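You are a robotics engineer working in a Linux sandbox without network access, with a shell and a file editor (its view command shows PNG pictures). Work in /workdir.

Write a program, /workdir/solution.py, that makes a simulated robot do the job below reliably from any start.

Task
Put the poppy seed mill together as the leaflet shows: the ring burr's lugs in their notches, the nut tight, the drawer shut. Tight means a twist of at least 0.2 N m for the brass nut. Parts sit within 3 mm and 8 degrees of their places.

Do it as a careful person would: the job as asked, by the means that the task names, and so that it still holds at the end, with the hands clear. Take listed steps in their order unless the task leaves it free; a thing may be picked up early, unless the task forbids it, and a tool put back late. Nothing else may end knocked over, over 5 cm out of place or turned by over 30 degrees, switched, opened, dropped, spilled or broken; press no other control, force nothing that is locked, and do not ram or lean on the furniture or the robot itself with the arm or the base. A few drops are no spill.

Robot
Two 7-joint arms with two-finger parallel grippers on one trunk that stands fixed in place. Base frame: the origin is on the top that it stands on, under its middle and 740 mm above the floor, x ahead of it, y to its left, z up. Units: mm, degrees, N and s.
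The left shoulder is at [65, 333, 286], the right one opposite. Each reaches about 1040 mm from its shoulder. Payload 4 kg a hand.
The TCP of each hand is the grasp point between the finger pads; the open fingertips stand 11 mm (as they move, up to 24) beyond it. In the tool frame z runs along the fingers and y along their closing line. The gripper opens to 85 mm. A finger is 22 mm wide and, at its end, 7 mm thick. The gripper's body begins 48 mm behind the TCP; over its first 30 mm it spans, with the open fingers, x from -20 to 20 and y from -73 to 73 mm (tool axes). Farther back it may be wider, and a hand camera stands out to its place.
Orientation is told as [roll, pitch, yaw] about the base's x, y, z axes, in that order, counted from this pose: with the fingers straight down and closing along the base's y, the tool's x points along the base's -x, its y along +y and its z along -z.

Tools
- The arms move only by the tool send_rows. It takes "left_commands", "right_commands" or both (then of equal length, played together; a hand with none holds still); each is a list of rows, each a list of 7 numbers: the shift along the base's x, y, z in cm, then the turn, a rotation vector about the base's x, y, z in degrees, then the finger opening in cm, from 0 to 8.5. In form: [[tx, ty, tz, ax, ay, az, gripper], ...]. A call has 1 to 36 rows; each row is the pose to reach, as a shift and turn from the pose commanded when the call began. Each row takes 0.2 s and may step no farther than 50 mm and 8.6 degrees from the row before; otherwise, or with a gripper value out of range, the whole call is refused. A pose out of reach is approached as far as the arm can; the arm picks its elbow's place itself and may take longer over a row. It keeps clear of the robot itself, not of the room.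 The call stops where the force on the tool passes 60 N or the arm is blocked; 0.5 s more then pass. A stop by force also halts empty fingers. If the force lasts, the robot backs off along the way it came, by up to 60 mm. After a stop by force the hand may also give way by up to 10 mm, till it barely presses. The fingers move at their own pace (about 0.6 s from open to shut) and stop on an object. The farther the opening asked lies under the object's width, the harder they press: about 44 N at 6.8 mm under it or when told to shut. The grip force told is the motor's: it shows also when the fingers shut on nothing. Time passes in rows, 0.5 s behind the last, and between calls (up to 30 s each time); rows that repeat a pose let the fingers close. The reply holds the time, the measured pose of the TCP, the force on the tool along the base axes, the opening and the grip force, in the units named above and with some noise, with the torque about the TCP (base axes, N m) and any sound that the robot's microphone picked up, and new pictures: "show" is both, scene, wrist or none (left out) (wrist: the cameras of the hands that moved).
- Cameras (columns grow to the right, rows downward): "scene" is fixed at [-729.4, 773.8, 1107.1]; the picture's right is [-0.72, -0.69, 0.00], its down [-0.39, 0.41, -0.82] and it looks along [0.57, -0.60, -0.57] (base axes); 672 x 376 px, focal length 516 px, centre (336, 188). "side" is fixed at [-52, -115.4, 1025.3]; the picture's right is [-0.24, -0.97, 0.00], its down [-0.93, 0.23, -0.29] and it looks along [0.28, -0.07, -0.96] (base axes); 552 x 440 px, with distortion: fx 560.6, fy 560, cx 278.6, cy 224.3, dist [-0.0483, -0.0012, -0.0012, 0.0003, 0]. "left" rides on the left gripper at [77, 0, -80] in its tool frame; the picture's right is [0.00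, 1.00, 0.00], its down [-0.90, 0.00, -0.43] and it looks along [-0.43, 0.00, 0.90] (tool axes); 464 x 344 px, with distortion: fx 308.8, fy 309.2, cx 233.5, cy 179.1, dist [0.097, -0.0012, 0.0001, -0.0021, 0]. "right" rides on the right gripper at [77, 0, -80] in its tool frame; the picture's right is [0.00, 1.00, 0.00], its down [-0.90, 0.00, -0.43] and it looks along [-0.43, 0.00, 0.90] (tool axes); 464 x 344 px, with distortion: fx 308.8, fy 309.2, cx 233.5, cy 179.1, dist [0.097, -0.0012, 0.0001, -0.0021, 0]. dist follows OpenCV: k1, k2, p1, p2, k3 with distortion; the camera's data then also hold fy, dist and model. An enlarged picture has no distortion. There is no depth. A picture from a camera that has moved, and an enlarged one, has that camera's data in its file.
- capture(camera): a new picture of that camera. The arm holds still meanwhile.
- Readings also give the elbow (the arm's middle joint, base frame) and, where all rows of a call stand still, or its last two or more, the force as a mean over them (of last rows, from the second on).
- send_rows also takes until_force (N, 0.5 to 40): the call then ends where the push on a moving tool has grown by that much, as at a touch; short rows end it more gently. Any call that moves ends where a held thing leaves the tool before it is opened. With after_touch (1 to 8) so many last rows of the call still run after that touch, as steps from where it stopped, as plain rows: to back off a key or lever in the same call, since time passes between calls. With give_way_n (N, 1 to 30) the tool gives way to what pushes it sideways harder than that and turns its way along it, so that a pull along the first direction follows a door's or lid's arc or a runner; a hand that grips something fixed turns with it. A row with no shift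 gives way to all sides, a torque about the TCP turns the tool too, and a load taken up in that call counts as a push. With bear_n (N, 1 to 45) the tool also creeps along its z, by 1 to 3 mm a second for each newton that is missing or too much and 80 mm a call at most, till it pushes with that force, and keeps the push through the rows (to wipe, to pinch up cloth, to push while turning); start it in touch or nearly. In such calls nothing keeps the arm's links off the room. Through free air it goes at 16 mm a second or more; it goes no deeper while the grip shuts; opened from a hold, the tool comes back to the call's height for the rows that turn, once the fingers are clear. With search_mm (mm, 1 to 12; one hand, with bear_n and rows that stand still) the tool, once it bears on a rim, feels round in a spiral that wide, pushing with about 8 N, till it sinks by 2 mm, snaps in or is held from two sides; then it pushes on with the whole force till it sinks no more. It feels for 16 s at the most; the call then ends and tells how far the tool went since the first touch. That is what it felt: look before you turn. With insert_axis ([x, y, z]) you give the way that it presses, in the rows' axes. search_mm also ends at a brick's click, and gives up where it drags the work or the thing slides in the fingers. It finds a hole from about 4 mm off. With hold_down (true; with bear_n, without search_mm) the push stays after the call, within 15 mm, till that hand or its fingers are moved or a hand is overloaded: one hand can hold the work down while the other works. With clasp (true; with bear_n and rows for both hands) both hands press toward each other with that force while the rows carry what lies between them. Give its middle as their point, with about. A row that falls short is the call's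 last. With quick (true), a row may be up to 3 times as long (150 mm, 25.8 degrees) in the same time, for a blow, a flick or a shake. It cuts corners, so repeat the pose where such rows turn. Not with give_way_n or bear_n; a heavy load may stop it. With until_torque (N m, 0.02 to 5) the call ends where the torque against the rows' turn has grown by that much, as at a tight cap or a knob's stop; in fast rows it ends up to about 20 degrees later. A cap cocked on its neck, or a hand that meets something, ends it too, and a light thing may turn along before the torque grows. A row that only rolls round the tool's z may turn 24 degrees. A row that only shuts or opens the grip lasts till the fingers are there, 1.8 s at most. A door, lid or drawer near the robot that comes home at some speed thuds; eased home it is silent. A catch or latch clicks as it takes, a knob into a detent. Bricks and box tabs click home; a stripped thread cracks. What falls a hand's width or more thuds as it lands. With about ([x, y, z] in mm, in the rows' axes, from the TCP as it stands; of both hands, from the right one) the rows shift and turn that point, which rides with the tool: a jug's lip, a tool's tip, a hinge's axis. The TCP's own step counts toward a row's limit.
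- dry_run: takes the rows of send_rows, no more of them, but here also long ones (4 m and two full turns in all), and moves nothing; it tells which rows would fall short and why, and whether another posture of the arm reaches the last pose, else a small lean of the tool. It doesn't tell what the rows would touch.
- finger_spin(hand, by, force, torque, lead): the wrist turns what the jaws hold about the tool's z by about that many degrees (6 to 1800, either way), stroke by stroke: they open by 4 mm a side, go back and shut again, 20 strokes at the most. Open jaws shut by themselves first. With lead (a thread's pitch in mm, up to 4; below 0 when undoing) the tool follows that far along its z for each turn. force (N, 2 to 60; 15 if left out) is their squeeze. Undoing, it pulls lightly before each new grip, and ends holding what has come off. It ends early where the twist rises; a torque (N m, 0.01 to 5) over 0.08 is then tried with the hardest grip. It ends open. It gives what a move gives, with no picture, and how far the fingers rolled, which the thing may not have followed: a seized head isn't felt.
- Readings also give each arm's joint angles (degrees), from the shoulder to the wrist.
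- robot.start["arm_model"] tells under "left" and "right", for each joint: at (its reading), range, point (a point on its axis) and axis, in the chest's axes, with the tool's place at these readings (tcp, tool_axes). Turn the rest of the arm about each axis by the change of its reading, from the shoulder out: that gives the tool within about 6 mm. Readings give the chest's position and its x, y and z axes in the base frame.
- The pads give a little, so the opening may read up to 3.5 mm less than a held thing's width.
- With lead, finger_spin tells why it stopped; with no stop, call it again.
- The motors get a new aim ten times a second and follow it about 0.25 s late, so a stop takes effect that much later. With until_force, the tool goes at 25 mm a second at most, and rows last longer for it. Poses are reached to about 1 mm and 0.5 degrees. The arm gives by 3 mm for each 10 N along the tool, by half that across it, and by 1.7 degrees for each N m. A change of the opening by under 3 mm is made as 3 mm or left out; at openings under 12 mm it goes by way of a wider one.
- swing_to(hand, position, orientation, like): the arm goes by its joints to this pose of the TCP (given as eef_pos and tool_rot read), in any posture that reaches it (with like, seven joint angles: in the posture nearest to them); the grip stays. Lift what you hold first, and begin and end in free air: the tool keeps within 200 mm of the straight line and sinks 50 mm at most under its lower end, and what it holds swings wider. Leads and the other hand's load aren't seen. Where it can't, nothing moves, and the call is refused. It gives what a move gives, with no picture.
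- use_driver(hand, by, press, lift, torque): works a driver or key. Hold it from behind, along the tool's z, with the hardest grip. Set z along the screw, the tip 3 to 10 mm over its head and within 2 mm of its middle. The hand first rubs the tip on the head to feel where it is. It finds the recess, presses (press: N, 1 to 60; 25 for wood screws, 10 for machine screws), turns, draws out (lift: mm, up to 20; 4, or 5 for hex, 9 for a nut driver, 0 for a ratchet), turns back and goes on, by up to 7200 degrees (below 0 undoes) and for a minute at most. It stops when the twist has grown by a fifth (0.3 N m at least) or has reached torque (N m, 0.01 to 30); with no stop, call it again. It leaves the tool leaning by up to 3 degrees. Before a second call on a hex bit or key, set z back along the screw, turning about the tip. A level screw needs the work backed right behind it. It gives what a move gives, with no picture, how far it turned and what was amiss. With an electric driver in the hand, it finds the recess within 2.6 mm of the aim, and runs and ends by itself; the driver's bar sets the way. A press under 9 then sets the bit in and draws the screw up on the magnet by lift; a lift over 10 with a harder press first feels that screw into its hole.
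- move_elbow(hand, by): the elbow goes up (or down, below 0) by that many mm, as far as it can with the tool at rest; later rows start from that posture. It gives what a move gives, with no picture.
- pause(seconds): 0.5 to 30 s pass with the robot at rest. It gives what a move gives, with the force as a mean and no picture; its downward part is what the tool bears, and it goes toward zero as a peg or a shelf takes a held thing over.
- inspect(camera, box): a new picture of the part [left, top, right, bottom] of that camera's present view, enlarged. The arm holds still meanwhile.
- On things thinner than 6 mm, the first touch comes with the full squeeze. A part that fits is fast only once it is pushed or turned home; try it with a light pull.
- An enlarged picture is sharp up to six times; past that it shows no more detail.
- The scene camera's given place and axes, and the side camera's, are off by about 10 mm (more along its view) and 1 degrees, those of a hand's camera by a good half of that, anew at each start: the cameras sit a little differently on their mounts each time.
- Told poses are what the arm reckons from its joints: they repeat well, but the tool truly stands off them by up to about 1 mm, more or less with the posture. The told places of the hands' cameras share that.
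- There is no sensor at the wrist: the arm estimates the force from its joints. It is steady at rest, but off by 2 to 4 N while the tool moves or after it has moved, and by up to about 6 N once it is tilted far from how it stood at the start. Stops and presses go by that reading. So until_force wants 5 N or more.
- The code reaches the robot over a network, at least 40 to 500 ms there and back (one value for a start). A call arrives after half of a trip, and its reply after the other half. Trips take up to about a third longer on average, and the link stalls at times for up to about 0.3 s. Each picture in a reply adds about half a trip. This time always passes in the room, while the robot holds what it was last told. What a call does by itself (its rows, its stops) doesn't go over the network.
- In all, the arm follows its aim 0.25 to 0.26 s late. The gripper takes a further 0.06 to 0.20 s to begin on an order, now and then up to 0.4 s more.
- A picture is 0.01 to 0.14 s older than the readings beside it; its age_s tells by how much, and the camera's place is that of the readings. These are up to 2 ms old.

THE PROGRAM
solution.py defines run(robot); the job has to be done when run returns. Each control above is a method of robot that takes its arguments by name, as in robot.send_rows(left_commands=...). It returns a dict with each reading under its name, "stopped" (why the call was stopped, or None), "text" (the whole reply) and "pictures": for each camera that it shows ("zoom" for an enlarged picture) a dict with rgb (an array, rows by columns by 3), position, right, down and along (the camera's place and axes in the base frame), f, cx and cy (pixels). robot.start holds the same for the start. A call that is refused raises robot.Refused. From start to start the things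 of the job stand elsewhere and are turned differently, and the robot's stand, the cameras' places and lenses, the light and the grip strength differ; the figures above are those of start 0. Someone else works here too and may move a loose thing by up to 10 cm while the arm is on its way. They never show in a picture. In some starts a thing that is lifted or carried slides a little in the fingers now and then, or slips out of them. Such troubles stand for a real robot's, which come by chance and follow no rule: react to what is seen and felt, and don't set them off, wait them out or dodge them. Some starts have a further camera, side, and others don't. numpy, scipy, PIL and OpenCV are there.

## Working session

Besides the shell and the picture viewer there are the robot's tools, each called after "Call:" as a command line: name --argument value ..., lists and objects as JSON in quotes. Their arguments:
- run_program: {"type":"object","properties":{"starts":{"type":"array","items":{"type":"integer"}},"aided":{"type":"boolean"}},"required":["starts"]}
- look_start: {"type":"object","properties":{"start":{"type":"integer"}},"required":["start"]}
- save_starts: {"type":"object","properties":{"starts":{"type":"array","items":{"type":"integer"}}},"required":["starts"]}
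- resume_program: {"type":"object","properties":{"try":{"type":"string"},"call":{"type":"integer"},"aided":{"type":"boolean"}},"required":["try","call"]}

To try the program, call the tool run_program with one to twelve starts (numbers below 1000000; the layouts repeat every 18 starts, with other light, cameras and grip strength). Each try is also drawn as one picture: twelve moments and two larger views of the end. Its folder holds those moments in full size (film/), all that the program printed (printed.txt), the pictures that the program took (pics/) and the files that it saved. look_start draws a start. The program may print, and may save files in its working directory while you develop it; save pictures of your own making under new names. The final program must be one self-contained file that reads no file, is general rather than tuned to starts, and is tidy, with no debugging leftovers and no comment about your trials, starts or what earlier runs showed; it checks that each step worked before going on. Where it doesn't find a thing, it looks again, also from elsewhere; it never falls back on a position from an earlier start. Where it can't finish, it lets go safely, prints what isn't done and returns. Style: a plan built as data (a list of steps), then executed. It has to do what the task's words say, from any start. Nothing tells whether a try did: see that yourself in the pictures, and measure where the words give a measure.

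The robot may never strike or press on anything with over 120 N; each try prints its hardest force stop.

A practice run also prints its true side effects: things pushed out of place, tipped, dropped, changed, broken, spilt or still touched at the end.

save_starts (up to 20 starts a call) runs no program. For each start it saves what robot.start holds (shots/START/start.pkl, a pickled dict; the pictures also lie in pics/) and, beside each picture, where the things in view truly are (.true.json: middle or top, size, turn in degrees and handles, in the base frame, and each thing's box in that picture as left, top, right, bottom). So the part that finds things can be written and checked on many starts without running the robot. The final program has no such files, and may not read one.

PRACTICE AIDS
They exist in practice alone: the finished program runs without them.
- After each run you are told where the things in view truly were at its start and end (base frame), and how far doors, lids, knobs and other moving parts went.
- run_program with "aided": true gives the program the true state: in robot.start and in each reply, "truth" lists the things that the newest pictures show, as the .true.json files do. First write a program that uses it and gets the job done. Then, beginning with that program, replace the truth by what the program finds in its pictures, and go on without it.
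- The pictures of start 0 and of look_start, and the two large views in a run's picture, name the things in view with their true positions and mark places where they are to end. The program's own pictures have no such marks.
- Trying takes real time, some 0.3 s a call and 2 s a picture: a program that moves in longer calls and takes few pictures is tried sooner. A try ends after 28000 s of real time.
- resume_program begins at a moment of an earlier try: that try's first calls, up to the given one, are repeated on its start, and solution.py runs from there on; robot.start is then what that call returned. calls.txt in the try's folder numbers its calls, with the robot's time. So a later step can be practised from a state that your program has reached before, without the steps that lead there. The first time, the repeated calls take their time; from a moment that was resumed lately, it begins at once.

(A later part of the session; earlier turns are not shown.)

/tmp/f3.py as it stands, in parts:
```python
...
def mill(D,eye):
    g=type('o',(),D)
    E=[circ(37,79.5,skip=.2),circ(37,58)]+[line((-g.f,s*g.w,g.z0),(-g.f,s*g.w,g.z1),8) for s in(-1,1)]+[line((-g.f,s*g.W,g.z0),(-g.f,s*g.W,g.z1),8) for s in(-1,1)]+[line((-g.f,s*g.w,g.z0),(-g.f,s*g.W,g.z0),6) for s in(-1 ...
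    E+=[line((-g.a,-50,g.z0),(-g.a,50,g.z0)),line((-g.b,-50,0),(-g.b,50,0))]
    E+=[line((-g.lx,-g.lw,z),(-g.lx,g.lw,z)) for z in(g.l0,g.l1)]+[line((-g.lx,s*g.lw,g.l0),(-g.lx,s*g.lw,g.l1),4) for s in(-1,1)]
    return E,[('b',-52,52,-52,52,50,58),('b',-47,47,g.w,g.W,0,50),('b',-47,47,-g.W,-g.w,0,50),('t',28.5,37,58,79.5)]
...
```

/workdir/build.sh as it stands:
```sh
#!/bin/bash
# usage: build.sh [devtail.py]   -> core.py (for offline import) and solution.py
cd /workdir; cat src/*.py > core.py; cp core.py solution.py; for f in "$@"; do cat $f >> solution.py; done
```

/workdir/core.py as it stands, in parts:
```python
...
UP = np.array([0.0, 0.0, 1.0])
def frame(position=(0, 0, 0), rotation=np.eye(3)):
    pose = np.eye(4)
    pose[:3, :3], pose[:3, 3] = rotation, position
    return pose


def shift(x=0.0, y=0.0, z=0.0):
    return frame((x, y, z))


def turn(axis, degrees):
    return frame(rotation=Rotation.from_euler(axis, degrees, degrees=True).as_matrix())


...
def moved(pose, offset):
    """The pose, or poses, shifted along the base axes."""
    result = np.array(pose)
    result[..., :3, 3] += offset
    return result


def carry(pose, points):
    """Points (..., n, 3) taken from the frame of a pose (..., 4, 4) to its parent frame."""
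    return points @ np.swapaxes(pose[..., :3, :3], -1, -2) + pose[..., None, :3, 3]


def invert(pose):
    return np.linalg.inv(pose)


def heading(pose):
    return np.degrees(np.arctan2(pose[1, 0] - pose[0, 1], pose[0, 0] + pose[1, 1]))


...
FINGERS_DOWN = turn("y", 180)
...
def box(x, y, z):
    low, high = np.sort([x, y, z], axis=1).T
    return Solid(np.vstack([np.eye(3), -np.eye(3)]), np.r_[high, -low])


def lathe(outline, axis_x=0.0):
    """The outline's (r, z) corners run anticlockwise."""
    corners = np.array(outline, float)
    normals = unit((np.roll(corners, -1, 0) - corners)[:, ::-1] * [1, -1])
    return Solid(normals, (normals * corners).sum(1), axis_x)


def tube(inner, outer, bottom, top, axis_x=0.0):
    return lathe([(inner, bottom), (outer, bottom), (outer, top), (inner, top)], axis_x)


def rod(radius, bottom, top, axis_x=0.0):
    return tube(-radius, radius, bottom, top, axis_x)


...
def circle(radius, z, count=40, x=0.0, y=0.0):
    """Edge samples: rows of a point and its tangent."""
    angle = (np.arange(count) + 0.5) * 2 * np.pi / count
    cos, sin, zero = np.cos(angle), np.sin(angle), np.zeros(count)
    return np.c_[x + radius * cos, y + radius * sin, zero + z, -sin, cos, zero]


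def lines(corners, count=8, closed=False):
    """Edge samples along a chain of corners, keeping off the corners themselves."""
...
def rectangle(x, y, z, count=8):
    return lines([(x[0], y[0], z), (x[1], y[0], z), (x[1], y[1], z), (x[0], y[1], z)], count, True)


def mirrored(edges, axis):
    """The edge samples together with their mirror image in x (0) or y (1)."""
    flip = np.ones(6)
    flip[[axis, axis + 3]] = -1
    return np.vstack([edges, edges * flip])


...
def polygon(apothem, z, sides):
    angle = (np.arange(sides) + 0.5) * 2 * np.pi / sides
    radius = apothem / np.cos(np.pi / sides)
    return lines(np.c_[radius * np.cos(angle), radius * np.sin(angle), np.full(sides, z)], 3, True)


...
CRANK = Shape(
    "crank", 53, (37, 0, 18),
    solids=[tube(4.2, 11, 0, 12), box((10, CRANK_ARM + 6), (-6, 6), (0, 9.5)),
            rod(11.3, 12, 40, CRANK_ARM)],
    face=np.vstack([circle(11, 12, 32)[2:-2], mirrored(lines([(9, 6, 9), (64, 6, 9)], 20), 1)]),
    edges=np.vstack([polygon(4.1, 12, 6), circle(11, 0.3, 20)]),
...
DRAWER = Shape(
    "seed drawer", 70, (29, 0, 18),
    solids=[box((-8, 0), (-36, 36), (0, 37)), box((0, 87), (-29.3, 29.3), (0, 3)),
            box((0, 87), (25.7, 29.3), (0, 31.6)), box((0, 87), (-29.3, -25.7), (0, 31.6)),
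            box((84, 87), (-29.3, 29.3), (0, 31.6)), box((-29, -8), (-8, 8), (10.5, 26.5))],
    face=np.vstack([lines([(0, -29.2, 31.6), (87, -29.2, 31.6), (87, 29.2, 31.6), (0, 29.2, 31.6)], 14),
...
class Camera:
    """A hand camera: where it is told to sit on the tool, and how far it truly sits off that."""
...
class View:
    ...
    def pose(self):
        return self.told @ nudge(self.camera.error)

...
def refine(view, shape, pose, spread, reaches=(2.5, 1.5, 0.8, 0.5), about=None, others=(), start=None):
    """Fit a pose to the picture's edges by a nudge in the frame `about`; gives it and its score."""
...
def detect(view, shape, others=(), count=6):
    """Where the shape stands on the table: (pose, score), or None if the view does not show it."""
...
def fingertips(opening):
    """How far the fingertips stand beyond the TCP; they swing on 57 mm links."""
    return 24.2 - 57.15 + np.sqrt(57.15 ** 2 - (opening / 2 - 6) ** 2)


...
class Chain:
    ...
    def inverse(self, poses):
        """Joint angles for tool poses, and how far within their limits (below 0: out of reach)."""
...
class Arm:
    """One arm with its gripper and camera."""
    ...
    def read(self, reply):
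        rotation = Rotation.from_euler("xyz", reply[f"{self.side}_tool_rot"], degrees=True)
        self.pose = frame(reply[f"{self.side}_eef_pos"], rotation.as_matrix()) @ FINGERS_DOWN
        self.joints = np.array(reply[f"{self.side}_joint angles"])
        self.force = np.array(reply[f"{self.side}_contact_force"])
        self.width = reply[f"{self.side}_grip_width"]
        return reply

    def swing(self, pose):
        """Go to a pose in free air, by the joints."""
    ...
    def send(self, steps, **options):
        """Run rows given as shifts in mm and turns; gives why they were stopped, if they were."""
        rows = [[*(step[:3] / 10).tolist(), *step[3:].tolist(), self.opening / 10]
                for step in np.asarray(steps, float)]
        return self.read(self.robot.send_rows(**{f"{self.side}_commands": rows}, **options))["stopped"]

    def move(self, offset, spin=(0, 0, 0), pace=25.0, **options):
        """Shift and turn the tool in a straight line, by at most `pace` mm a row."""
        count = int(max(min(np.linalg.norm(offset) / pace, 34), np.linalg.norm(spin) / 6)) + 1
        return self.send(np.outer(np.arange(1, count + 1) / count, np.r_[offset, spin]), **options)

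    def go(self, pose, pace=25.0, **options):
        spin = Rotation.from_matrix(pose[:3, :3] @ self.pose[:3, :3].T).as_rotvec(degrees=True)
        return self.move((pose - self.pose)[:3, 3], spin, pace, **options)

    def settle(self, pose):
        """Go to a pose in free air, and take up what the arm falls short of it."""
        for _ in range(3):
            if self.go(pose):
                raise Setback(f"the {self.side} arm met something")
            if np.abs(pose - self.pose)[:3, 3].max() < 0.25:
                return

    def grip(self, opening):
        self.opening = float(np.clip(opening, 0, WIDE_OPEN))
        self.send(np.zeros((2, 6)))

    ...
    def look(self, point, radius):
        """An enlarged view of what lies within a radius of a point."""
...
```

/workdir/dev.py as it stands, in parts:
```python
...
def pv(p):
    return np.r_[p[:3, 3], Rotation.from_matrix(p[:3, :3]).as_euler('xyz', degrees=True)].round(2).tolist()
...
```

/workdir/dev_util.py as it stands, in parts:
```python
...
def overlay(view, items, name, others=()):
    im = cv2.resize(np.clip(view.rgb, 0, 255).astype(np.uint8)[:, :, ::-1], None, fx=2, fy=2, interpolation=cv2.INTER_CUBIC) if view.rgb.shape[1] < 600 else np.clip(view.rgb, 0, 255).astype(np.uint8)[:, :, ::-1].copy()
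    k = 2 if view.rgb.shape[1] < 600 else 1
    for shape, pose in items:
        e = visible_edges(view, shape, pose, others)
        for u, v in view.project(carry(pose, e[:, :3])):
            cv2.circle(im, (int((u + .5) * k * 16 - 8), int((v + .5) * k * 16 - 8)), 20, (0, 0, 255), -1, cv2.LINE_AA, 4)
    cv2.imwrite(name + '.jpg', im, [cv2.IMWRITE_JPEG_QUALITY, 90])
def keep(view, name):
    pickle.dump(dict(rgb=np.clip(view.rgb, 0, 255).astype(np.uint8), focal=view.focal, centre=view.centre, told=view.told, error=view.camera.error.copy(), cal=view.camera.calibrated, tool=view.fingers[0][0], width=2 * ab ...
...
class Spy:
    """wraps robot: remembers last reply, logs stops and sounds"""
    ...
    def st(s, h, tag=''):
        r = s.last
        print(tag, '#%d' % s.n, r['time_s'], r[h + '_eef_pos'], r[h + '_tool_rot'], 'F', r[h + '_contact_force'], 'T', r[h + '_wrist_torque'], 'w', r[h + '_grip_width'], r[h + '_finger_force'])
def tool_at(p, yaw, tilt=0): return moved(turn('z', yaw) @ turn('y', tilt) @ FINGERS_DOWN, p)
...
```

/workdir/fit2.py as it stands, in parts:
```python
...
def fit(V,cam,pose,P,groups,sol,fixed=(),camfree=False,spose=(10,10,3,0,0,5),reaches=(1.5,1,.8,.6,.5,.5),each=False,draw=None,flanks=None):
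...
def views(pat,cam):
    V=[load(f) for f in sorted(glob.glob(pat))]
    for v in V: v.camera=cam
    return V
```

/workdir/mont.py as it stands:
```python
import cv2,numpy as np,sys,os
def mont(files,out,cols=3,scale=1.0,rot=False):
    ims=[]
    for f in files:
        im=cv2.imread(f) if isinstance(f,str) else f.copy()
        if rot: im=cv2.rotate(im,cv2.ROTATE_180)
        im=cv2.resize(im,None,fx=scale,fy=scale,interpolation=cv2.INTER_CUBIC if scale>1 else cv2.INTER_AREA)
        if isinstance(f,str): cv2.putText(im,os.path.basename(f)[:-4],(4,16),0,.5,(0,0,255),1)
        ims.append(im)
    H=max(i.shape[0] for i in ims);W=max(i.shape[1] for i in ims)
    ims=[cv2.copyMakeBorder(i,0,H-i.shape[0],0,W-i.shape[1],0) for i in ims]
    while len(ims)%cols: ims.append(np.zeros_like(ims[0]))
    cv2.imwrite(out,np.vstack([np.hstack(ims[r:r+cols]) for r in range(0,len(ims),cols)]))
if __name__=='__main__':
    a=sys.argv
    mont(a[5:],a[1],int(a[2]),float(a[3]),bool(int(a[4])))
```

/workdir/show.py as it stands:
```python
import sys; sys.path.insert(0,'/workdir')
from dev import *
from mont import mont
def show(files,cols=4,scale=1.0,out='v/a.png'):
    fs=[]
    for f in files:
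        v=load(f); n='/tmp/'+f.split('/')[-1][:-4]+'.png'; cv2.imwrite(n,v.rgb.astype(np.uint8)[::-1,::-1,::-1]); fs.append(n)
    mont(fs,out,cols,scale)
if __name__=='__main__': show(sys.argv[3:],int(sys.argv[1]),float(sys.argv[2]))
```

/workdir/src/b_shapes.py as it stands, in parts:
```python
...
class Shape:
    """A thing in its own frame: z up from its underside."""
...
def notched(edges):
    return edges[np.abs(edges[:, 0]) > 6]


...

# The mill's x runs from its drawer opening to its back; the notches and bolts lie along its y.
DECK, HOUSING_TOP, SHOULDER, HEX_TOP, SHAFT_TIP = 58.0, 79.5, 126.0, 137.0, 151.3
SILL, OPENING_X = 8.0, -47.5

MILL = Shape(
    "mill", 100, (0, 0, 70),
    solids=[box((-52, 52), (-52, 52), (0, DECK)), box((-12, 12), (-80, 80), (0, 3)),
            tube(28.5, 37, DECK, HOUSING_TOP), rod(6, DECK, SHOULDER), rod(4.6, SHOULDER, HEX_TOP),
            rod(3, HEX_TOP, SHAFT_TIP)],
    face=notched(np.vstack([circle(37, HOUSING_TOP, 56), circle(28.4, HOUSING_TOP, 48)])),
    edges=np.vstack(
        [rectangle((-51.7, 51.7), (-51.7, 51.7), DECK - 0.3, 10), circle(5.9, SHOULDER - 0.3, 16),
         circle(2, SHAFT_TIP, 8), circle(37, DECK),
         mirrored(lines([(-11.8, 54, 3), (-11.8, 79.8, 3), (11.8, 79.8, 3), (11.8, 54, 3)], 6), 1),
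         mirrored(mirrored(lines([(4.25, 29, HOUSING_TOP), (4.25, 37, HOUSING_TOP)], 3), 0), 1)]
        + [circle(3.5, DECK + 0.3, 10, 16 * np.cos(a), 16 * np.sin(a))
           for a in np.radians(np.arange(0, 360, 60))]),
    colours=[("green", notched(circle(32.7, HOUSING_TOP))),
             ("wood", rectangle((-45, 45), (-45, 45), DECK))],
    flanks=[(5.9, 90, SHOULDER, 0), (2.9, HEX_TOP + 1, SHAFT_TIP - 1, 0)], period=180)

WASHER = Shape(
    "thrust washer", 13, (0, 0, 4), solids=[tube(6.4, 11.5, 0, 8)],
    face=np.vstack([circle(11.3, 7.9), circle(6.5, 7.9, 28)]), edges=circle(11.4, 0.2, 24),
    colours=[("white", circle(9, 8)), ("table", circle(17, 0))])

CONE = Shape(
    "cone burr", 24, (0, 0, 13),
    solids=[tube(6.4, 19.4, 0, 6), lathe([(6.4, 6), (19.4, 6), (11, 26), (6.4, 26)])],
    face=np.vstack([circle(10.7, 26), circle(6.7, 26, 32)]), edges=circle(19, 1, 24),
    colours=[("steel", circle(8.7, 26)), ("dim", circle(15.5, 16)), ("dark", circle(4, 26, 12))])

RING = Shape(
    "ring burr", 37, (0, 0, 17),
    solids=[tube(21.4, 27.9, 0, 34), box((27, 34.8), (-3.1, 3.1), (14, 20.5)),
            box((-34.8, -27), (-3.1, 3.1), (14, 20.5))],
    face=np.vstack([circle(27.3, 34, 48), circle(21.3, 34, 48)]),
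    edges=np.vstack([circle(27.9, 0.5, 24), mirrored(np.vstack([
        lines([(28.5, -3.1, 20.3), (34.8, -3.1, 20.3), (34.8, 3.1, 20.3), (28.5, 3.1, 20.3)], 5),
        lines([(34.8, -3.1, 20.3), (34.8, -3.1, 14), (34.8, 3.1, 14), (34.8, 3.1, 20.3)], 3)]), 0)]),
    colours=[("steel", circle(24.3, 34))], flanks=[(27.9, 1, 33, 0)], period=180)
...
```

View /workdir/v/a.png

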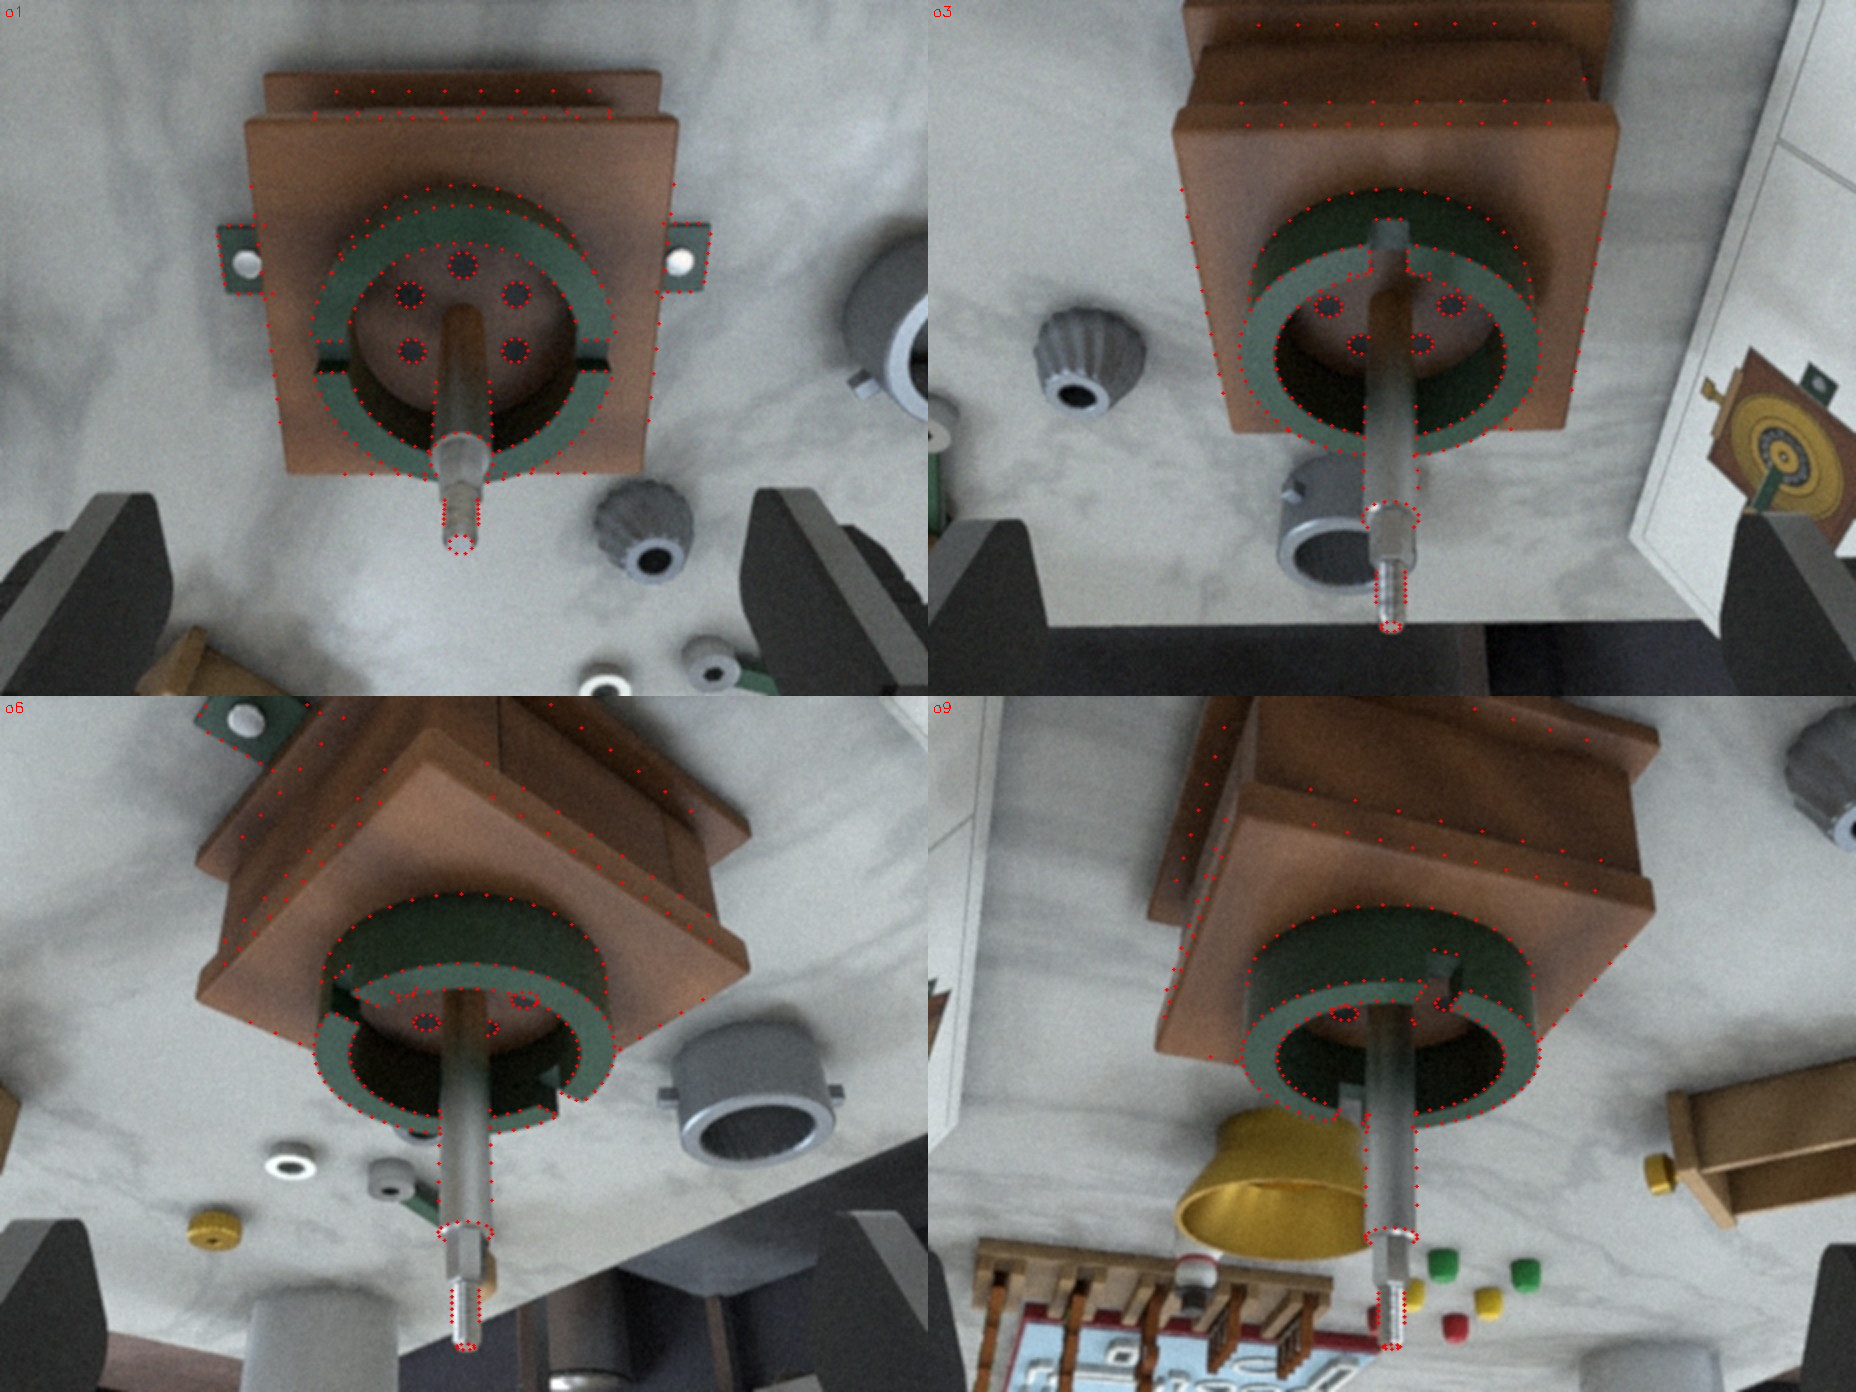

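```bash
cd /workdir && cat > /tmp/t4.py <<'EOF'
import sys; sys.path.insert(0,'/workdir')
from fit2 import *
cam=Camera(None,np.array([1.46,4.65,-2.43,-.39,.22,.21]),True)
D='runs/011_start7/'
w=sys.argv[1]
if w=='a':
  print('washer')
  fit(views(D+'washer?.pkl',cam),cam,shift(223,-205),dict(ro=11,top=8,ri=6.9,rb=11.3,zb=.3,fl=11.5),lambda p:dict(ro=circle(p['ro'],p['top']),ri=circle(p['ri'],p['top']),rb=circle(p['rb'],p['zb'])),[tube(6.5,11.3,0,7.8)],fixed=('top',),spose=(9,9,2,0,0,0),flanks=lambda p:dict(fl=(p['fl'],1,7,0)),draw=(1,))
  print('nut')
  fit(views(D+'nut?.pkl',cam),cam,shift(142,-211),dict(ro=12.5,top=14,ri=3.8,rb=12.9,zb=1,fl=13.4),lambda p:dict(ro=circle(p['ro'],p['top']),ri=circle(p['ri'],p['top']),rb=circle(p['rb'],p['zb'])),[tube(3.5,12.8,0,13.5)],fixed=('top',),spose=(9,9,2,0,0,0),flanks=lambda p:dict(fl=(p['fl'],3,11,0)))
  print('cone')
  fit(views(D+'cone?.pkl',cam),cam,shift(311,-215),dict(ro=10.7,top=26,ri=6.8,rb=19,zb=.5,fl=19.3),lambda p:dict(ro=circle(p['ro'],p['top']),ri=circle(p['ri'],p['top']),rb=circle(p['rb'],p['zb'])),[tube(6.4,19,0,9),lathe([(6.4,9),(19,9),(11,25.8),(6.4,25.8)])],fixed=('top',),spose=(9,9,2,0,0,0),flanks=lambda p:dict(fl=(p['fl'],1,7,0)))
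  print('ring')
  fit(views(D+'ring?.pkl',cam),cam,shift(401,-306)@turn('z',-49),dict(ro=27.9,top=34,ri=21.8,rb=28.4,zb=.5,fl=28.5,le=35.7,hw=3.2,lt=20.5,lb=14),lambda p:dict(ro=circle(p['ro'],p['top']),ri=circle(p['ri'],p['top']),rb=circle(p['rb'],p['zb']),
     lug=mirrored(lines([(29,-p['hw'],p['lt']),(p['le'],-p['hw'],p['lt']),(p['le'],p['hw'],p['lt']),(29,p['hw'],p['lt'])],5),0),lb=mirrored(lines([(p['le'],-p['hw'],p['lt']),(p['le'],-p['hw'],p['lb']),(p['le'],p['hw'],p['lb']),(p['le'],p['hw'],p['lt'])],4),0)),
     [tube(22,28.2,0,33.8),box((27,35.5),(-3,3),(14.2,20.3)),box((-27,-35.5),(-3,3),(14.2,20.3))],fixed=('top',),spose=(9,9,2,0,0,5),flanks=lambda p:dict(fl=(p['fl'],1,33,0)),draw=(0,1,2,3))
if w=='b':
  print('funnel')
  fit(views(D+'funnel?.pkl',cam),cam,shift(392,66),dict(ro=48,top=40,ri=45.3,fo=30,fz=11.5,fi=22,fiz=11.3,sk=33.7,skz=.3,fl=33.7),lambda p:dict(ro=circle(p['ro'],p['top']),ri=circle(p['ri'],p['top']),fo=circle(p['fo'],p['fz']),fi=circle(p['fi'],p['fiz']),sk=circle(p['sk'],p['skz'])),
     [tube(30,33.5,0,12),tube(22.3,33,9.5,11),lathe([(30.2,11.5),(33,11.5),(47.8,39.8),(45.5,39.8)])],fixed=('top',),spose=(9,9,2,0,0,0),flanks=lambda p:dict(fl=(p['fl'],1,9,0)),draw=(0,1,2,3))
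if w=='c':
  print('crank')
  V=views(D+'crank?.pkl',cam); p0,s=detect(V[0],CRANK) or detect(V[3],CRANK); print(pv(p0),s)
  fit(V,cam,p0,dict(ro=11,top=12,ap=4.15,hw=6,az=9,rb=11,zb=.3,kr=11.4,kx=74,hf=11,ab=2),lambda p:dict(ro=circle(p['ro'],p['top'],32),hex=polygon(p['ap'],p['top'],6),arm=mirrored(lines([(9,p['hw'],p['az']),(64,p['hw'],p['az'])],12),1),ab=mirrored(lines([(9,p['hw'],p['ab']),(64,p['hw'],p['ab'])],12),1),rb=circle(p['rb'],p['zb'])),
     [tube(4.4,10.8,0,11.8),box((10,80),(-5.8,5.8),(2.5,8.8)),rod(11,14,39,74)],fixed=('top',),spose=(9,9,2,0,0,5),flanks=lambda p:dict(kr=(p['kr'],22,33,p['kx']),hf=(p['hf'],1,11,0)),draw=(0,1,2,3))
if w=='d':
  V=views(D+'drawer?.pkl',cam); p0,s=detect(V[0],DRAWER) or detect(V[4],DRAWER); print(pv(p0),s)
  fit(V,cam,p0,dict(hw=29.3,hi=25.7,L=87,Li=84,top=31.6,pf=-7.7,pz=36.5,pw=35.7,b=.2,pb=0,ke=-28,kr=8,kz=18.5),lambda p:dict(o=lines([(0,-p['hw'],p['top']),(p['L'],-p['hw'],p['top']),(p['L'],p['hw'],p['top']),(0,p['hw'],p['top'])],12),
     i=lines([(0,-p['hi'],p['top']),(p['Li'],-p['hi'],p['top']),(p['Li'],p['hi'],p['top']),(0,p['hi'],p['top'])],12),pl=rectangle((p['pf'],p['pb']),(-p['pw'],p['pw']),p['pz']),
     bo=lines([(0,-p['hw'],p['b']),(p['L'],-p['hw'],p['b']),(p['L'],p['hw'],p['b']),(0,p['hw'],p['b'])],8),
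     v=mirrored(np.vstack([lines([(p['pf'],p['pw'],0),(p['pf'],p['pw'],36)],5),lines([(p['pb'],p['pw'],0),(p['pb'],p['pw'],36)],5),lines([(p['L'],p['hw'],0),(p['L'],p['hw'],31)],5)]),1),
     k=circle(p['kr'],p['ke'],16,p['kz'])[:,[2,1,0,5,4,3]]),
     [box((-7.5,-.3),(-35.5,35.5),(0,36.3)),box((0,86.5),(-29,29),(0,3)),box((0,86.5),(26,29),(0,31.3)),box((0,86.5),(-26,-29),(0,31.3)),box((84.3,86.5),(-29,29),(0,31.3)),box((-27,-8),(-5.5,5.5),(13,24))],fixed=('pb',),spose=(9,9,0,0,0,5),draw=(0,1,2,3))
EOF
python3 /tmp/t4.py a; cp v/a.png v/b.png; python3 /tmp/t4.py b;  cp v/a.png v/c.png; python3 /tmp/t4.py c;  cp v/a.png v/d.png; python3 /tmp/t4.py d; python3 mont.py v/a.png 2 .5 0 v/b.png v/c.png v/d.png v/a.png
```

```text
washer
[ 1.46  4.65 -2.43 -0.39  0.22  0.21] [222.6, -205.23, -0.07, 0.0, 0.0, 0.0]
{'ro': 11.61, 'top': 8.0, 'ri': 6.39, 'rb': 11.74, 'zb': 0.96, 'fl': 10.99}
{'ro': (152, 0.11), 'ri': (156, 0.1), 'rb': (112, 0.11), 'fl': (18, 0.16)}
nut
[ 1.46  4.65 -2.43 -0.39  0.22  0.21] [141.16, -210.36, 0.16, 0.0, 0.0, 0.0]
{'ro': 12.78, 'top': 14.0, 'ri': 3.15, 'rb': 13.07, 'zb': 1.28, 'fl': 13.82}
{'ro': (118, 0.13), 'ri': (120, 0.15), 'rb': (68, 0.16), 'fl': (17, 0.07)}
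cone
[ 1.46  4.65 -2.43 -0.39  0.22  0.21] [310.46, -214.2, 0.18, 0.0, 0.0, 0.0]
{'ro': 10.82, 'top': 26.0, 'ri': 6.58, 'rb': 19.5, 'zb': 0.84, 'fl': 19.2}
{'ro': (199, 0.11), 'ri': (194, 0.23), 'rb': (114, 0.21), 'fl': (34, 0.07)}
ring
[ 1.46  4.65 -2.43 -0.39  0.22  0.21] [400.01, -305.1, -0.49, 0.0, 0.0, -48.56]
{'ro': 28.42, 'top': 34.0, 'ri': 21.43, 'rb': 28.47, 'zb': 0.75, 'fl': 28.58, 'le': 35.28, 'hw': 3.22, 'lt': 20.45, 'lb': 13.15}
{'ro': (162, 0.27), 'ri': (164, 0.23), 'rb': (55, 0.18), 'lug': (88, 0.09), 'lb': (60, 0.13), 'fl': (25, 0.14)}
funnel
[ 1.46  4.65 -2.43 -0.39  0.22  0.21] [391.22, 66.35, 0.08, 0.0, 0.0, 0.0]
{'ro': 47.03, 'top': 40.0, 'ri': 44.49, 'fo': 29.2, 'fz': 12.79, 'fi': 21.66, 'fiz': 11.6, 'sk': 33.16, 'skz': 0.39, 'fl': 33.54}
{'ro': (197, 0.16), 'ri': (186, 0.12), 'fo': (169, 0.13), 'fi': (172, 0.11), 'sk': (34, 0.21), 'fl': (12, 0.16)}
crank
[238.64, -248.3, -0.0, 0.0, 0.0, -108.37] 0.9658905916147147
[ 1.46  4.65 -2.43 -0.39  0.22  0.21] [238.65, -248.64, 0.32, 0.0, 0.0, -108.47]
{'ro': 11.17, 'top': 12.0, 'ap': 4.01, 'hw': 5.88, 'az': 9.19, 'rb': 11.37, 'zb': 0.32, 'kr': 11.95, 'kx': 74.0, 'hf': 11.06, 'ab': 0.6}
{'ro': (123, 0.12), 'hex': (72, 0.12), 'arm': (89, 0.07), 'ab': (60, 0.18), 'rb': (53, 0.26), 'hf': (28, 0.16), 'kr': (12, 0.01)}
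[226.19, -10.76, -0.0, 0.0, 0.0, -131.63] 0.7664807313709806
[ 1.46  4.65 -2.43 -0.39  0.22  0.21] [226.08, -10.44, -0.0, 0.0, 0.0, -131.65]
{'hw': 29.54, 'hi': 25.53, 'L': 88.23, 'Li': 83.96, 'top': 32.46, 'pf': -7.42, 'pz': 36.88, 'pw': 35.69, 'b': 1.66, 'pb': 0.0, 'ke': -27.67, 'kr': 7.19, 'kz': 20.01}
{'o': (95, 0.08), 'i': (107, 0.16), 'pl': (160, 0.21), 'v': (78, 0.36), 'k': (61, 0.16), 'bo': (32, 0.17)}
```

View /workdir/v/a.png

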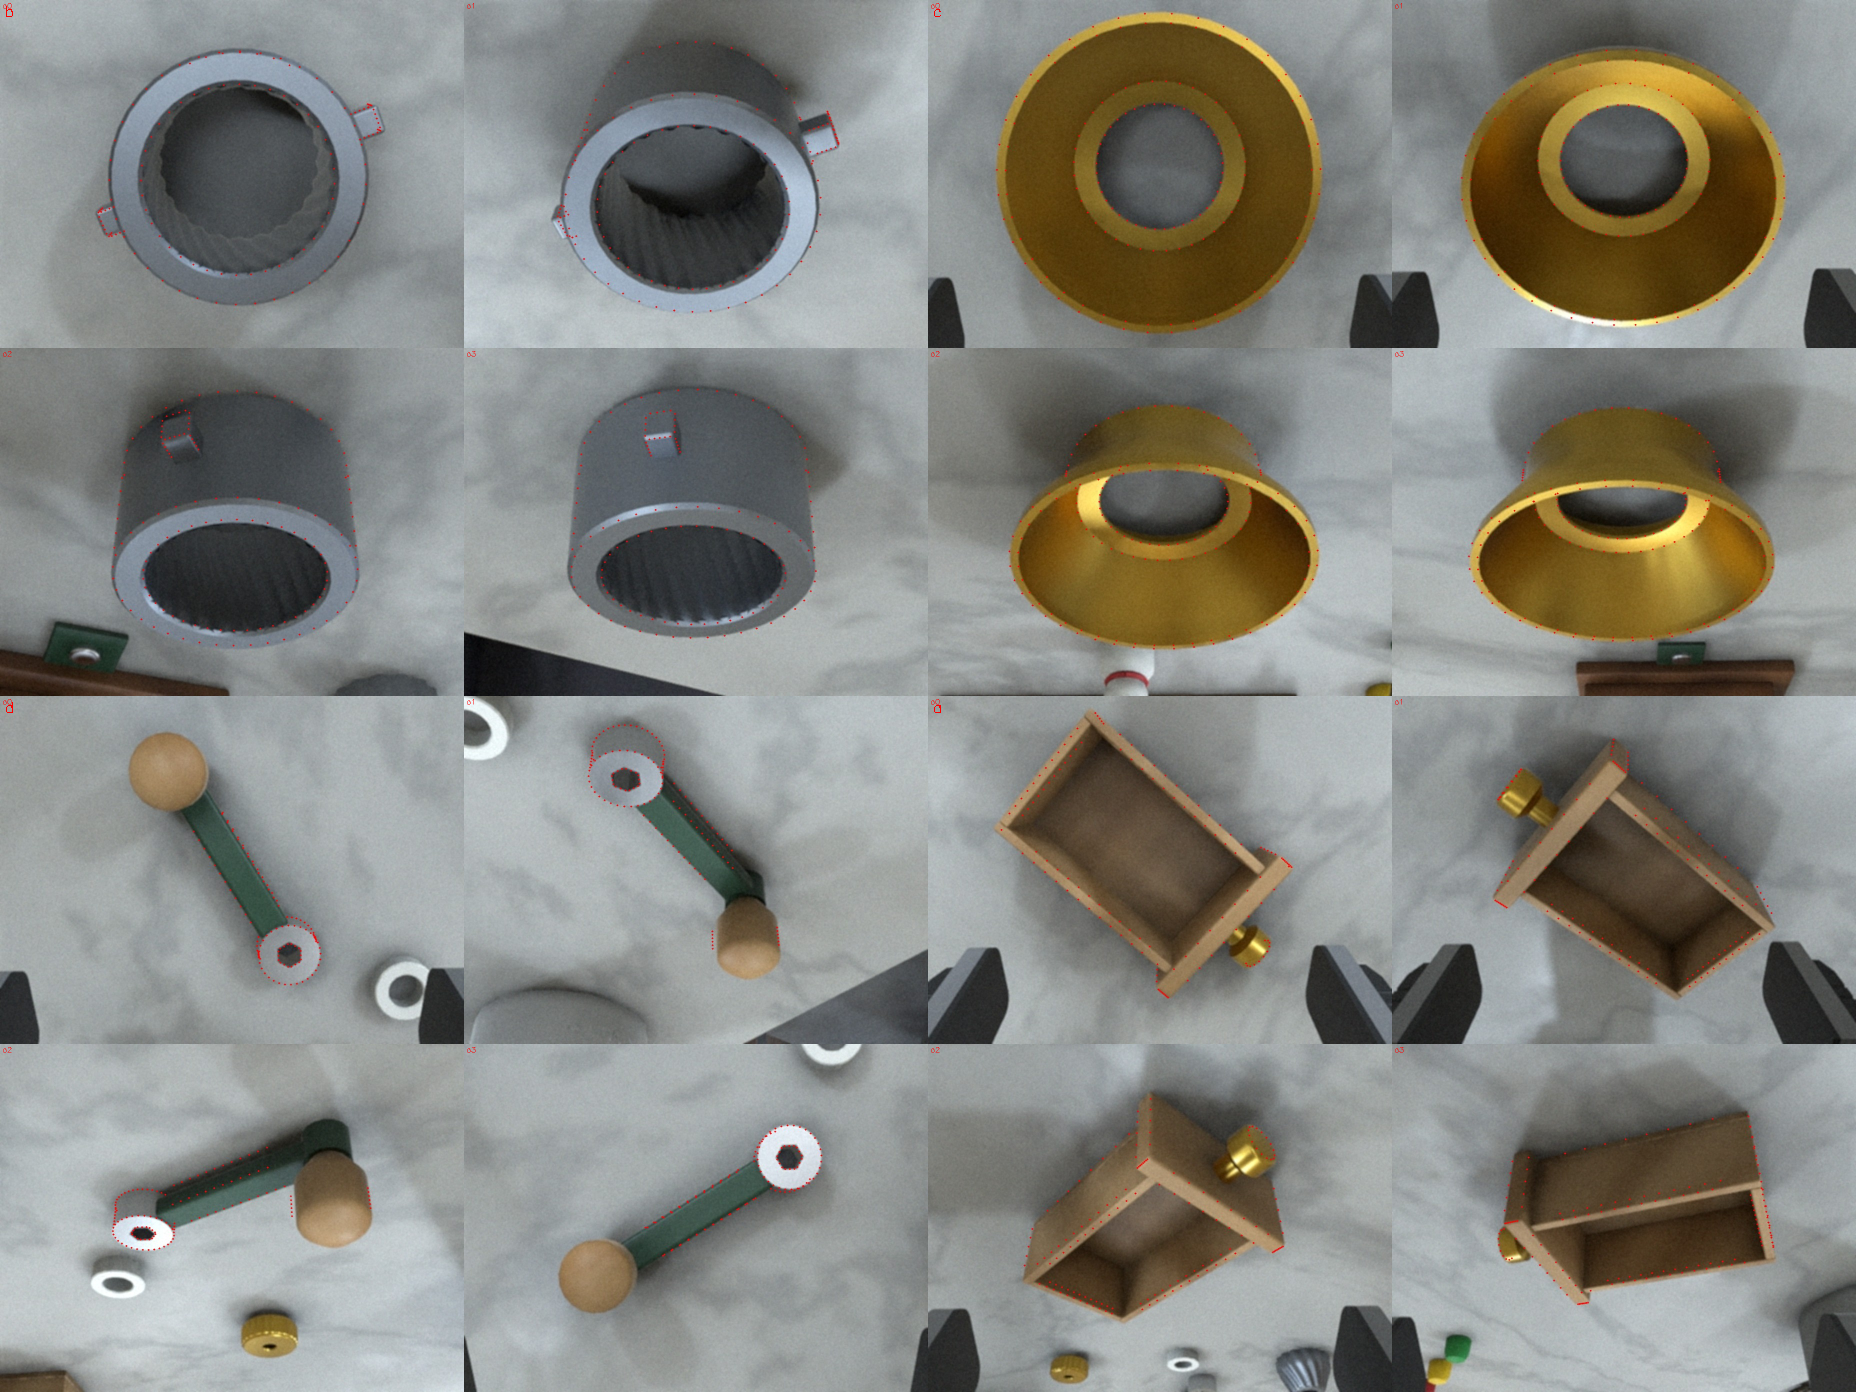

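```bash
cd /workdir && python3 - <<'EOF'
s=open('src/b_shapes.py').read()
i=s.index("# The mill's x runs")
s=s[:i]+'''# The mill's x runs from its drawer opening to its back; the notches and bolts lie along its y.
DECK, HOUSING_TOP, SHOULDER, HEX_TOP, SHAFT_TIP = 58.0, 80.0, 128.0, 139.0, 154.0
SILL, OPENING_X = 8.0, -50.0

MILL = Shape(
    "mill", 100, (0, 0, 70),
    solids=[box((OPENING_X, 54), (-54, 54), (0, DECK)), box((OPENING_X, 59), (-59, 59), (0, SILL)),
            box((-12, 12), (-82, 82), (0, 5)), tube(29, 38, DECK, HOUSING_TOP),
            rod(6, DECK, SHOULDER), rod(4.6, SHOULDER, HEX_TOP), rod(3, HEX_TOP, SHAFT_TIP)],
    face=notched(np.vstack([circle(38, HOUSING_TOP, 56), circle(29.1, HOUSING_TOP, 48)])),
    edges=np.vstack(
        [rectangle((-50.1, 53.8), (-53.9, 53.9), DECK - 1.2, 10), circle(6, SHOULDER - 0.2, 16),
         circle(2, SHAFT_TIP, 8), circle(37.9, DECK + 0.4),
         mirrored(lines([(-12, 59, 2.3), (-12, 82, 2.3), (12, 82, 2.3), (12, 59, 2.3)], 6), 1),
         mirrored(mirrored(lines([(4.3, 29, HOUSING_TOP), (4.3, 38, HOUSING_TOP)], 3), 0), 1)]
        + [circle(3.5, DECK + 0.5, 10, 16.5 * np.cos(a), 16.5 * np.sin(a))
           for a in np.radians(np.arange(0, 360, 60))]),
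    colours=[("green", notched(circle(33.5, HOUSING_TOP))),
             ("wood", rectangle((-45, 45), (-45, 45), DECK))],
    flanks=[(6, 90, SHOULDER, 0), (3, HEX_TOP + 1, SHAFT_TIP - 1, 0)], period=180)

WASHER = Shape(
    "thrust washer", 13, (0, 0, 4), solids=[tube(6.4, 11.5, 0, 8)],
    face=np.vstack([circle(11.4, 7.8), circle(6.5, 7.8, 28)]), edges=circle(11.5, 0.5, 24),
    colours=[("white", circle(9, 8)), ("table", circle(17, 0))])

CONE = Shape(
    "cone burr", 24, (0, 0, 13),
    solids=[tube(6.4, 19.2, 0, 9), lathe([(6.4, 9), (19.2, 9), (11, 26), (6.4, 26)])],
    face=np.vstack([circle(10.8, 26), circle(6.6, 26, 32)]), edges=circle(19.2, 0.8, 24),
    colours=[("steel", circle(8.7, 26)), ("dim", circle(15.5, 16)), ("dark", circle(4, 26, 12))])

RING = Shape(
    "ring burr", 37, (0, 0, 17),
    solids=[tube(21.4, 28.5, 0, 34), box((28, 35.4), (-3.2, 3.2), (13.5, 20.5)),
            box((-35.4, -28), (-3.2, 3.2), (13.5, 20.5))],
    face=np.vstack([circle(28.3, 33.5, 48), circle(21.5, 33.5, 48)]),
    edges=np.vstack([circle(28.5, 0.5, 24), mirrored(np.vstack([
        lines([(29, -3.2, 20.2), (35.3, -3.2, 20.2), (35.3, 3.2, 20.2), (29, 3.2, 20.2)], 5),
        lines([(35.3, -3.2, 20), (35.3, -3.2, 13), (35.3, 3.2, 13), (35.3, 3.2, 20)], 3)]), 0)]),
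    colours=[("steel", circle(24.8, 34))], flanks=[(28.5, 1, 33, 0)], period=180)

FUNNEL = Shape(
    "brass funnel", 52, (0, 0, 20),
    solids=[tube(29, 33.2, 0, 13), tube(21.6, 33, 10, 12.8),
            lathe([(29.2, 12.8), (32.5, 12.8), (47, 40), (44.5, 40)])],
    face=np.vstack([circle(47, 40, 56), circle(44.5, 40, 56)]),
    edges=np.vstack([circle(29.2, 12.8), circle(21.6, 11.8), circle(33.2, 0.4)]),
    colours=[("brass", circle(38, 28.5)), ("brass", circle(45.7, 40))])

CRANK_ARM = 75.0
CRANK = Shape(
    "crank", 53, (37, 0, 18),
    solids=[tube(4.2, 11, 0, 12), box((10, CRANK_ARM + 6), (-6, 6), (0, 9.5)),
            rod(11, 12, 41, CRANK_ARM)],
    face=np.vstack([circle(11.1, 12, 32)[2:-2], mirrored(lines([(9, 5.9, 9.3), (64, 5.9, 9.3)], 20), 1)]),
    edges=np.vstack([polygon(4.1, 12, 6), circle(11.1, 0.3, 20)]),
    colours=[("green", lines([(10, 0, 9.5), (58, 0, 9.5)])), ("steel", circle(8, 12, 16)),
             ("wood", circle(4, 40.5, 8, CRANK_ARM))],
    flanks=[(10.9, 22, 33, CRANK_ARM)], period=360, face_period=360)

NUT = Shape(
    "brass nut", 16, (0, 0, 7), solids=[tube(3.2, 13, 0, 14)],
    face=np.vstack([circle(12.6, 14), circle(3.4, 14, 24)]), edges=circle(13, 1.2, 24),
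    colours=[("brass", circle(9.5, 14)), ("brass", circle(6, 14, 16))])

# The drawer's x runs from the back of its front plate to its rear wall; its knob is at -x.
DRAWER_LENGTH, KNOB_END, KNOB_Z = 88.0, -28.0, 19.5
DRAWER = Shape(
    "seed drawer", 70, (30, 0, 18),
    solids=[box((-8, 0), (-36, 36), (0, 37)), box((0, 88), (-29.5, 29.5), (0, 3)),
            box((0, 88), (25.5, 29.5), (0, 32)), box((0, 88), (-29.5, -25.5), (0, 32)),
            box((84, 88), (-29.5, 29.5), (0, 32)), box((KNOB_END, -18), (-7, 7), (12.5, 26.5))],
    face=np.vstack([lines([(0, -29.5, 32), (88, -29.5, 32), (88, 29.5, 32), (0, 29.5, 32)], 14),
                    lines([(0, -25.5, 32), (84, -25.5, 32), (84, 25.5, 32), (0, 25.5, 32)], 12),
                    lines([(-7.6, -40, 36.7), (-7.6, 40, 36.7)], 14),
                    lines([(-0.2, -40, 36.7), (-0.2, 40, 36.7)], 14)]),
    edges=mirrored(np.vstack([
        lines([(0, 29.5, 0.5), (88, 29.5, 0.5), (88, 29.5, 32)], 6),
        lines([(-7.6, 35.7, 0.5), (-7.6, 35.7, 36.7), (0, 35.7, 36.7), (0, 35.7, 0.5)], 4),
        lines([(-7.6, 0, 0.5), (-7.6, 35.7, 0.5)], 4), lines([(88, 0, 0.5), (88, 29.5, 0.5)], 4)]), 1),
    colours=[("wood", rectangle((-4, 86), (-27.5, 27.5), 32)),
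             ("brass", circle(2.5, 27.2, 8, -23))], period=360, face_period=360)
'''
open('src/b_shapes.py','w').write(s)
EOF
cat > m4.py <<'EOF'
def pinch(x, low, width, tilt=0, yaw=0):
    return (shift(x) @ turn("z", yaw) @ shift(-np.clip(tilt / 4, -5, 5), 0, low + 11 * abs(np.sin(np.radians(tilt))))
            @ turn("y", tilt) @ FINGERS_DOWN @ shift(z=-fingertips(width)))
def wall(flip):
    return shift(45.75, 0, 40) @ turn('y', 29) @ turn('z', 90 + 180 * flip) @ FINGERS_DOWN @ shift(z=20 - fingertips(4))
def up(R, z=215): R.move(UP * (z - R.pose[2, 3]))
def best(R, poses, path=(0, 80, 200)):
    m = np.min([R.chain.inverse(moved(poses, h * UP))[1] for h in path], 0); return int(np.minimum(m, 40).argmax()), m.max()
def pick(robot, R, sh, guess, tool, w, spins):
    for attempt in range(3):
        P = np.array([guess @ turn('z', a) @ tool for a in spins]); i, m = best(R, P); t = turn('z', spins[i]) @ tool
        R.grip(max(w + 12, 16)); hover = P[i] @ shift(z=-75); R.swing(moved(hover, UP * (215 - hover[2, 3]))); R.go(hover); R.send(np.zeros((1, 6)))
        v = R.look(carry(guess, np.array([sh.middle]))[0], sh.size + 20); p, s = detect(v, sh); overlay(v, [(sh, p)], sh.name[:9] + '0')
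        if sh.period == 180 and abs(heading(invert(guess) @ p)) > 90: p = p @ turn('z', 180)
        if not sh.period: p = frame(p[:3, 3], guess[:3, :3])
        print('==', sh.name, pv(p), round(s, 2), spins[i], m); g = p @ t
        R.settle(g @ shift(z=-25)); R.go(g, until_force=8); held = invert(R.pose) @ p
        R.grip(0); robot.st('right', 'grip'); R.move(30 * UP, pace=8); up(R); robot.st('right', 'up')
        if R.width > w - 4 and R.width > 1: return held
        guess = p
def place(robot, R, sh, held, mill, seat, spins, w, stop, others):
    P = np.array([mill @ seat @ turn('z', a) @ invert(held) for a in spins]); i, m = best(R, P, (0, 100)); S = mill @ seat @ turn('z', spins[i])
    top = SHAFT_TIP + 6 - S[2, 3]
    R.swing(moved(P[i], (top + 25) * UP)); R.settle(moved(P[i], top * UP))
    v = R.look(carry(R.pose @ held, np.array([sh.middle]))[0], sh.size + 8); keep(v, sh.name[:9] + '1')
    p, s = refine(v, sh, R.pose @ held, [3, 3, 1, 2, 2, 3 if sh.period else 0]); print('in hand', pv(invert(R.pose @ held) @ p), round(s, 2)); overlay(v, [(sh, p)], sh.name[:9] + '1')
    held = invert(R.pose) @ p
    v = R.look(mill[:3, 3] + 85 * UP, 75); keep(v, sh.name[:9] + '2')
    m, s = refine(v, MILL, mill, [2, 2, 1, 0, 0, 1], (1.2, .8, .5), others=[(p, sh.solids)] + others); print('mill', pv(invert(mill) @ m), round(s, 2)); overlay(v, [(MILL, m)], sh.name[:9] + '2', [(p, sh.solids)] + others)
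    R.settle(moved(S @ invert(held), top * UP))
    r = R.move(UP * (stop - top), pace=3, until_force=7); robot.st('right', 'in'); print('   part', pv(invert(S) @ R.pose @ held))
    return held, S
def leave(robot, R, sh, w, mill):
    R.grip(max(w + 9, 16)); robot.st('right', 'open'); R.go(R.pose @ shift(z=-35)); up(R, 230)
    v = R.look(mill[:3, 3] + 95 * UP, 70); keep(v, sh.name[:9] + '3'); overlay(v, [], sh.name[:9] + '3'); print(robot.truth.get(sh.name))
def stand(T, sh):
    t = T[sh.name]; return shift(*t['centre'][:2]) @ turn('z', t['yaw'] + (90 if sh is DRAWER else 0)) @ shift(-sh.middle[0])
ALL = list(range(0, 360, 15))
EOF
cat > m5.py <<'EOF'
def run(robot):
    robot = Spy(robot); T = dict(robot.truth)
    L, R = Arm(robot, 'left'), Arm(robot, 'right')
    R.camera.error = np.array([1.46, 4.65, -2.43, -.39, .22, .21]); R.camera.calibrated = True
    L.swing(tool_at((300, 570, 400), 180)); mill = shift(419.28, -144.34) @ turn('z', .1); others = []
    for sh, tool, w, seat, stop, sym in ((WASHER, pinch(0, 1.5, 23, 15), 23, shift(z=58), 24, ALL), (CONE, pinch(0, 2, 38), 38, shift(z=66), 18, ALL),
            (RING, pinch(0, 24, 57, 20), 57, shift(z=58) @ turn('z', 90), -2, (0, 180)), (FUNNEL, wall(0), 4, shift(z=82), -5, ALL), (CRANK, pinch(0, 2, 22), 22, shift(z=128) @ turn('z', -90), -2, (0,))):
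        held = pick(robot, R, sh, stand(T, sh), tool, w, ALL if sh is not CRANK else (0, 180))
        held, S = place(robot, R, sh, held, mill, seat, sym, w, stop, others)
        leave(robot, R, sh, w, mill); others.append((S, sh.solids))
EOF
./build.sh dev_util.py m4.py m5.py
```

```text
(no output)
```

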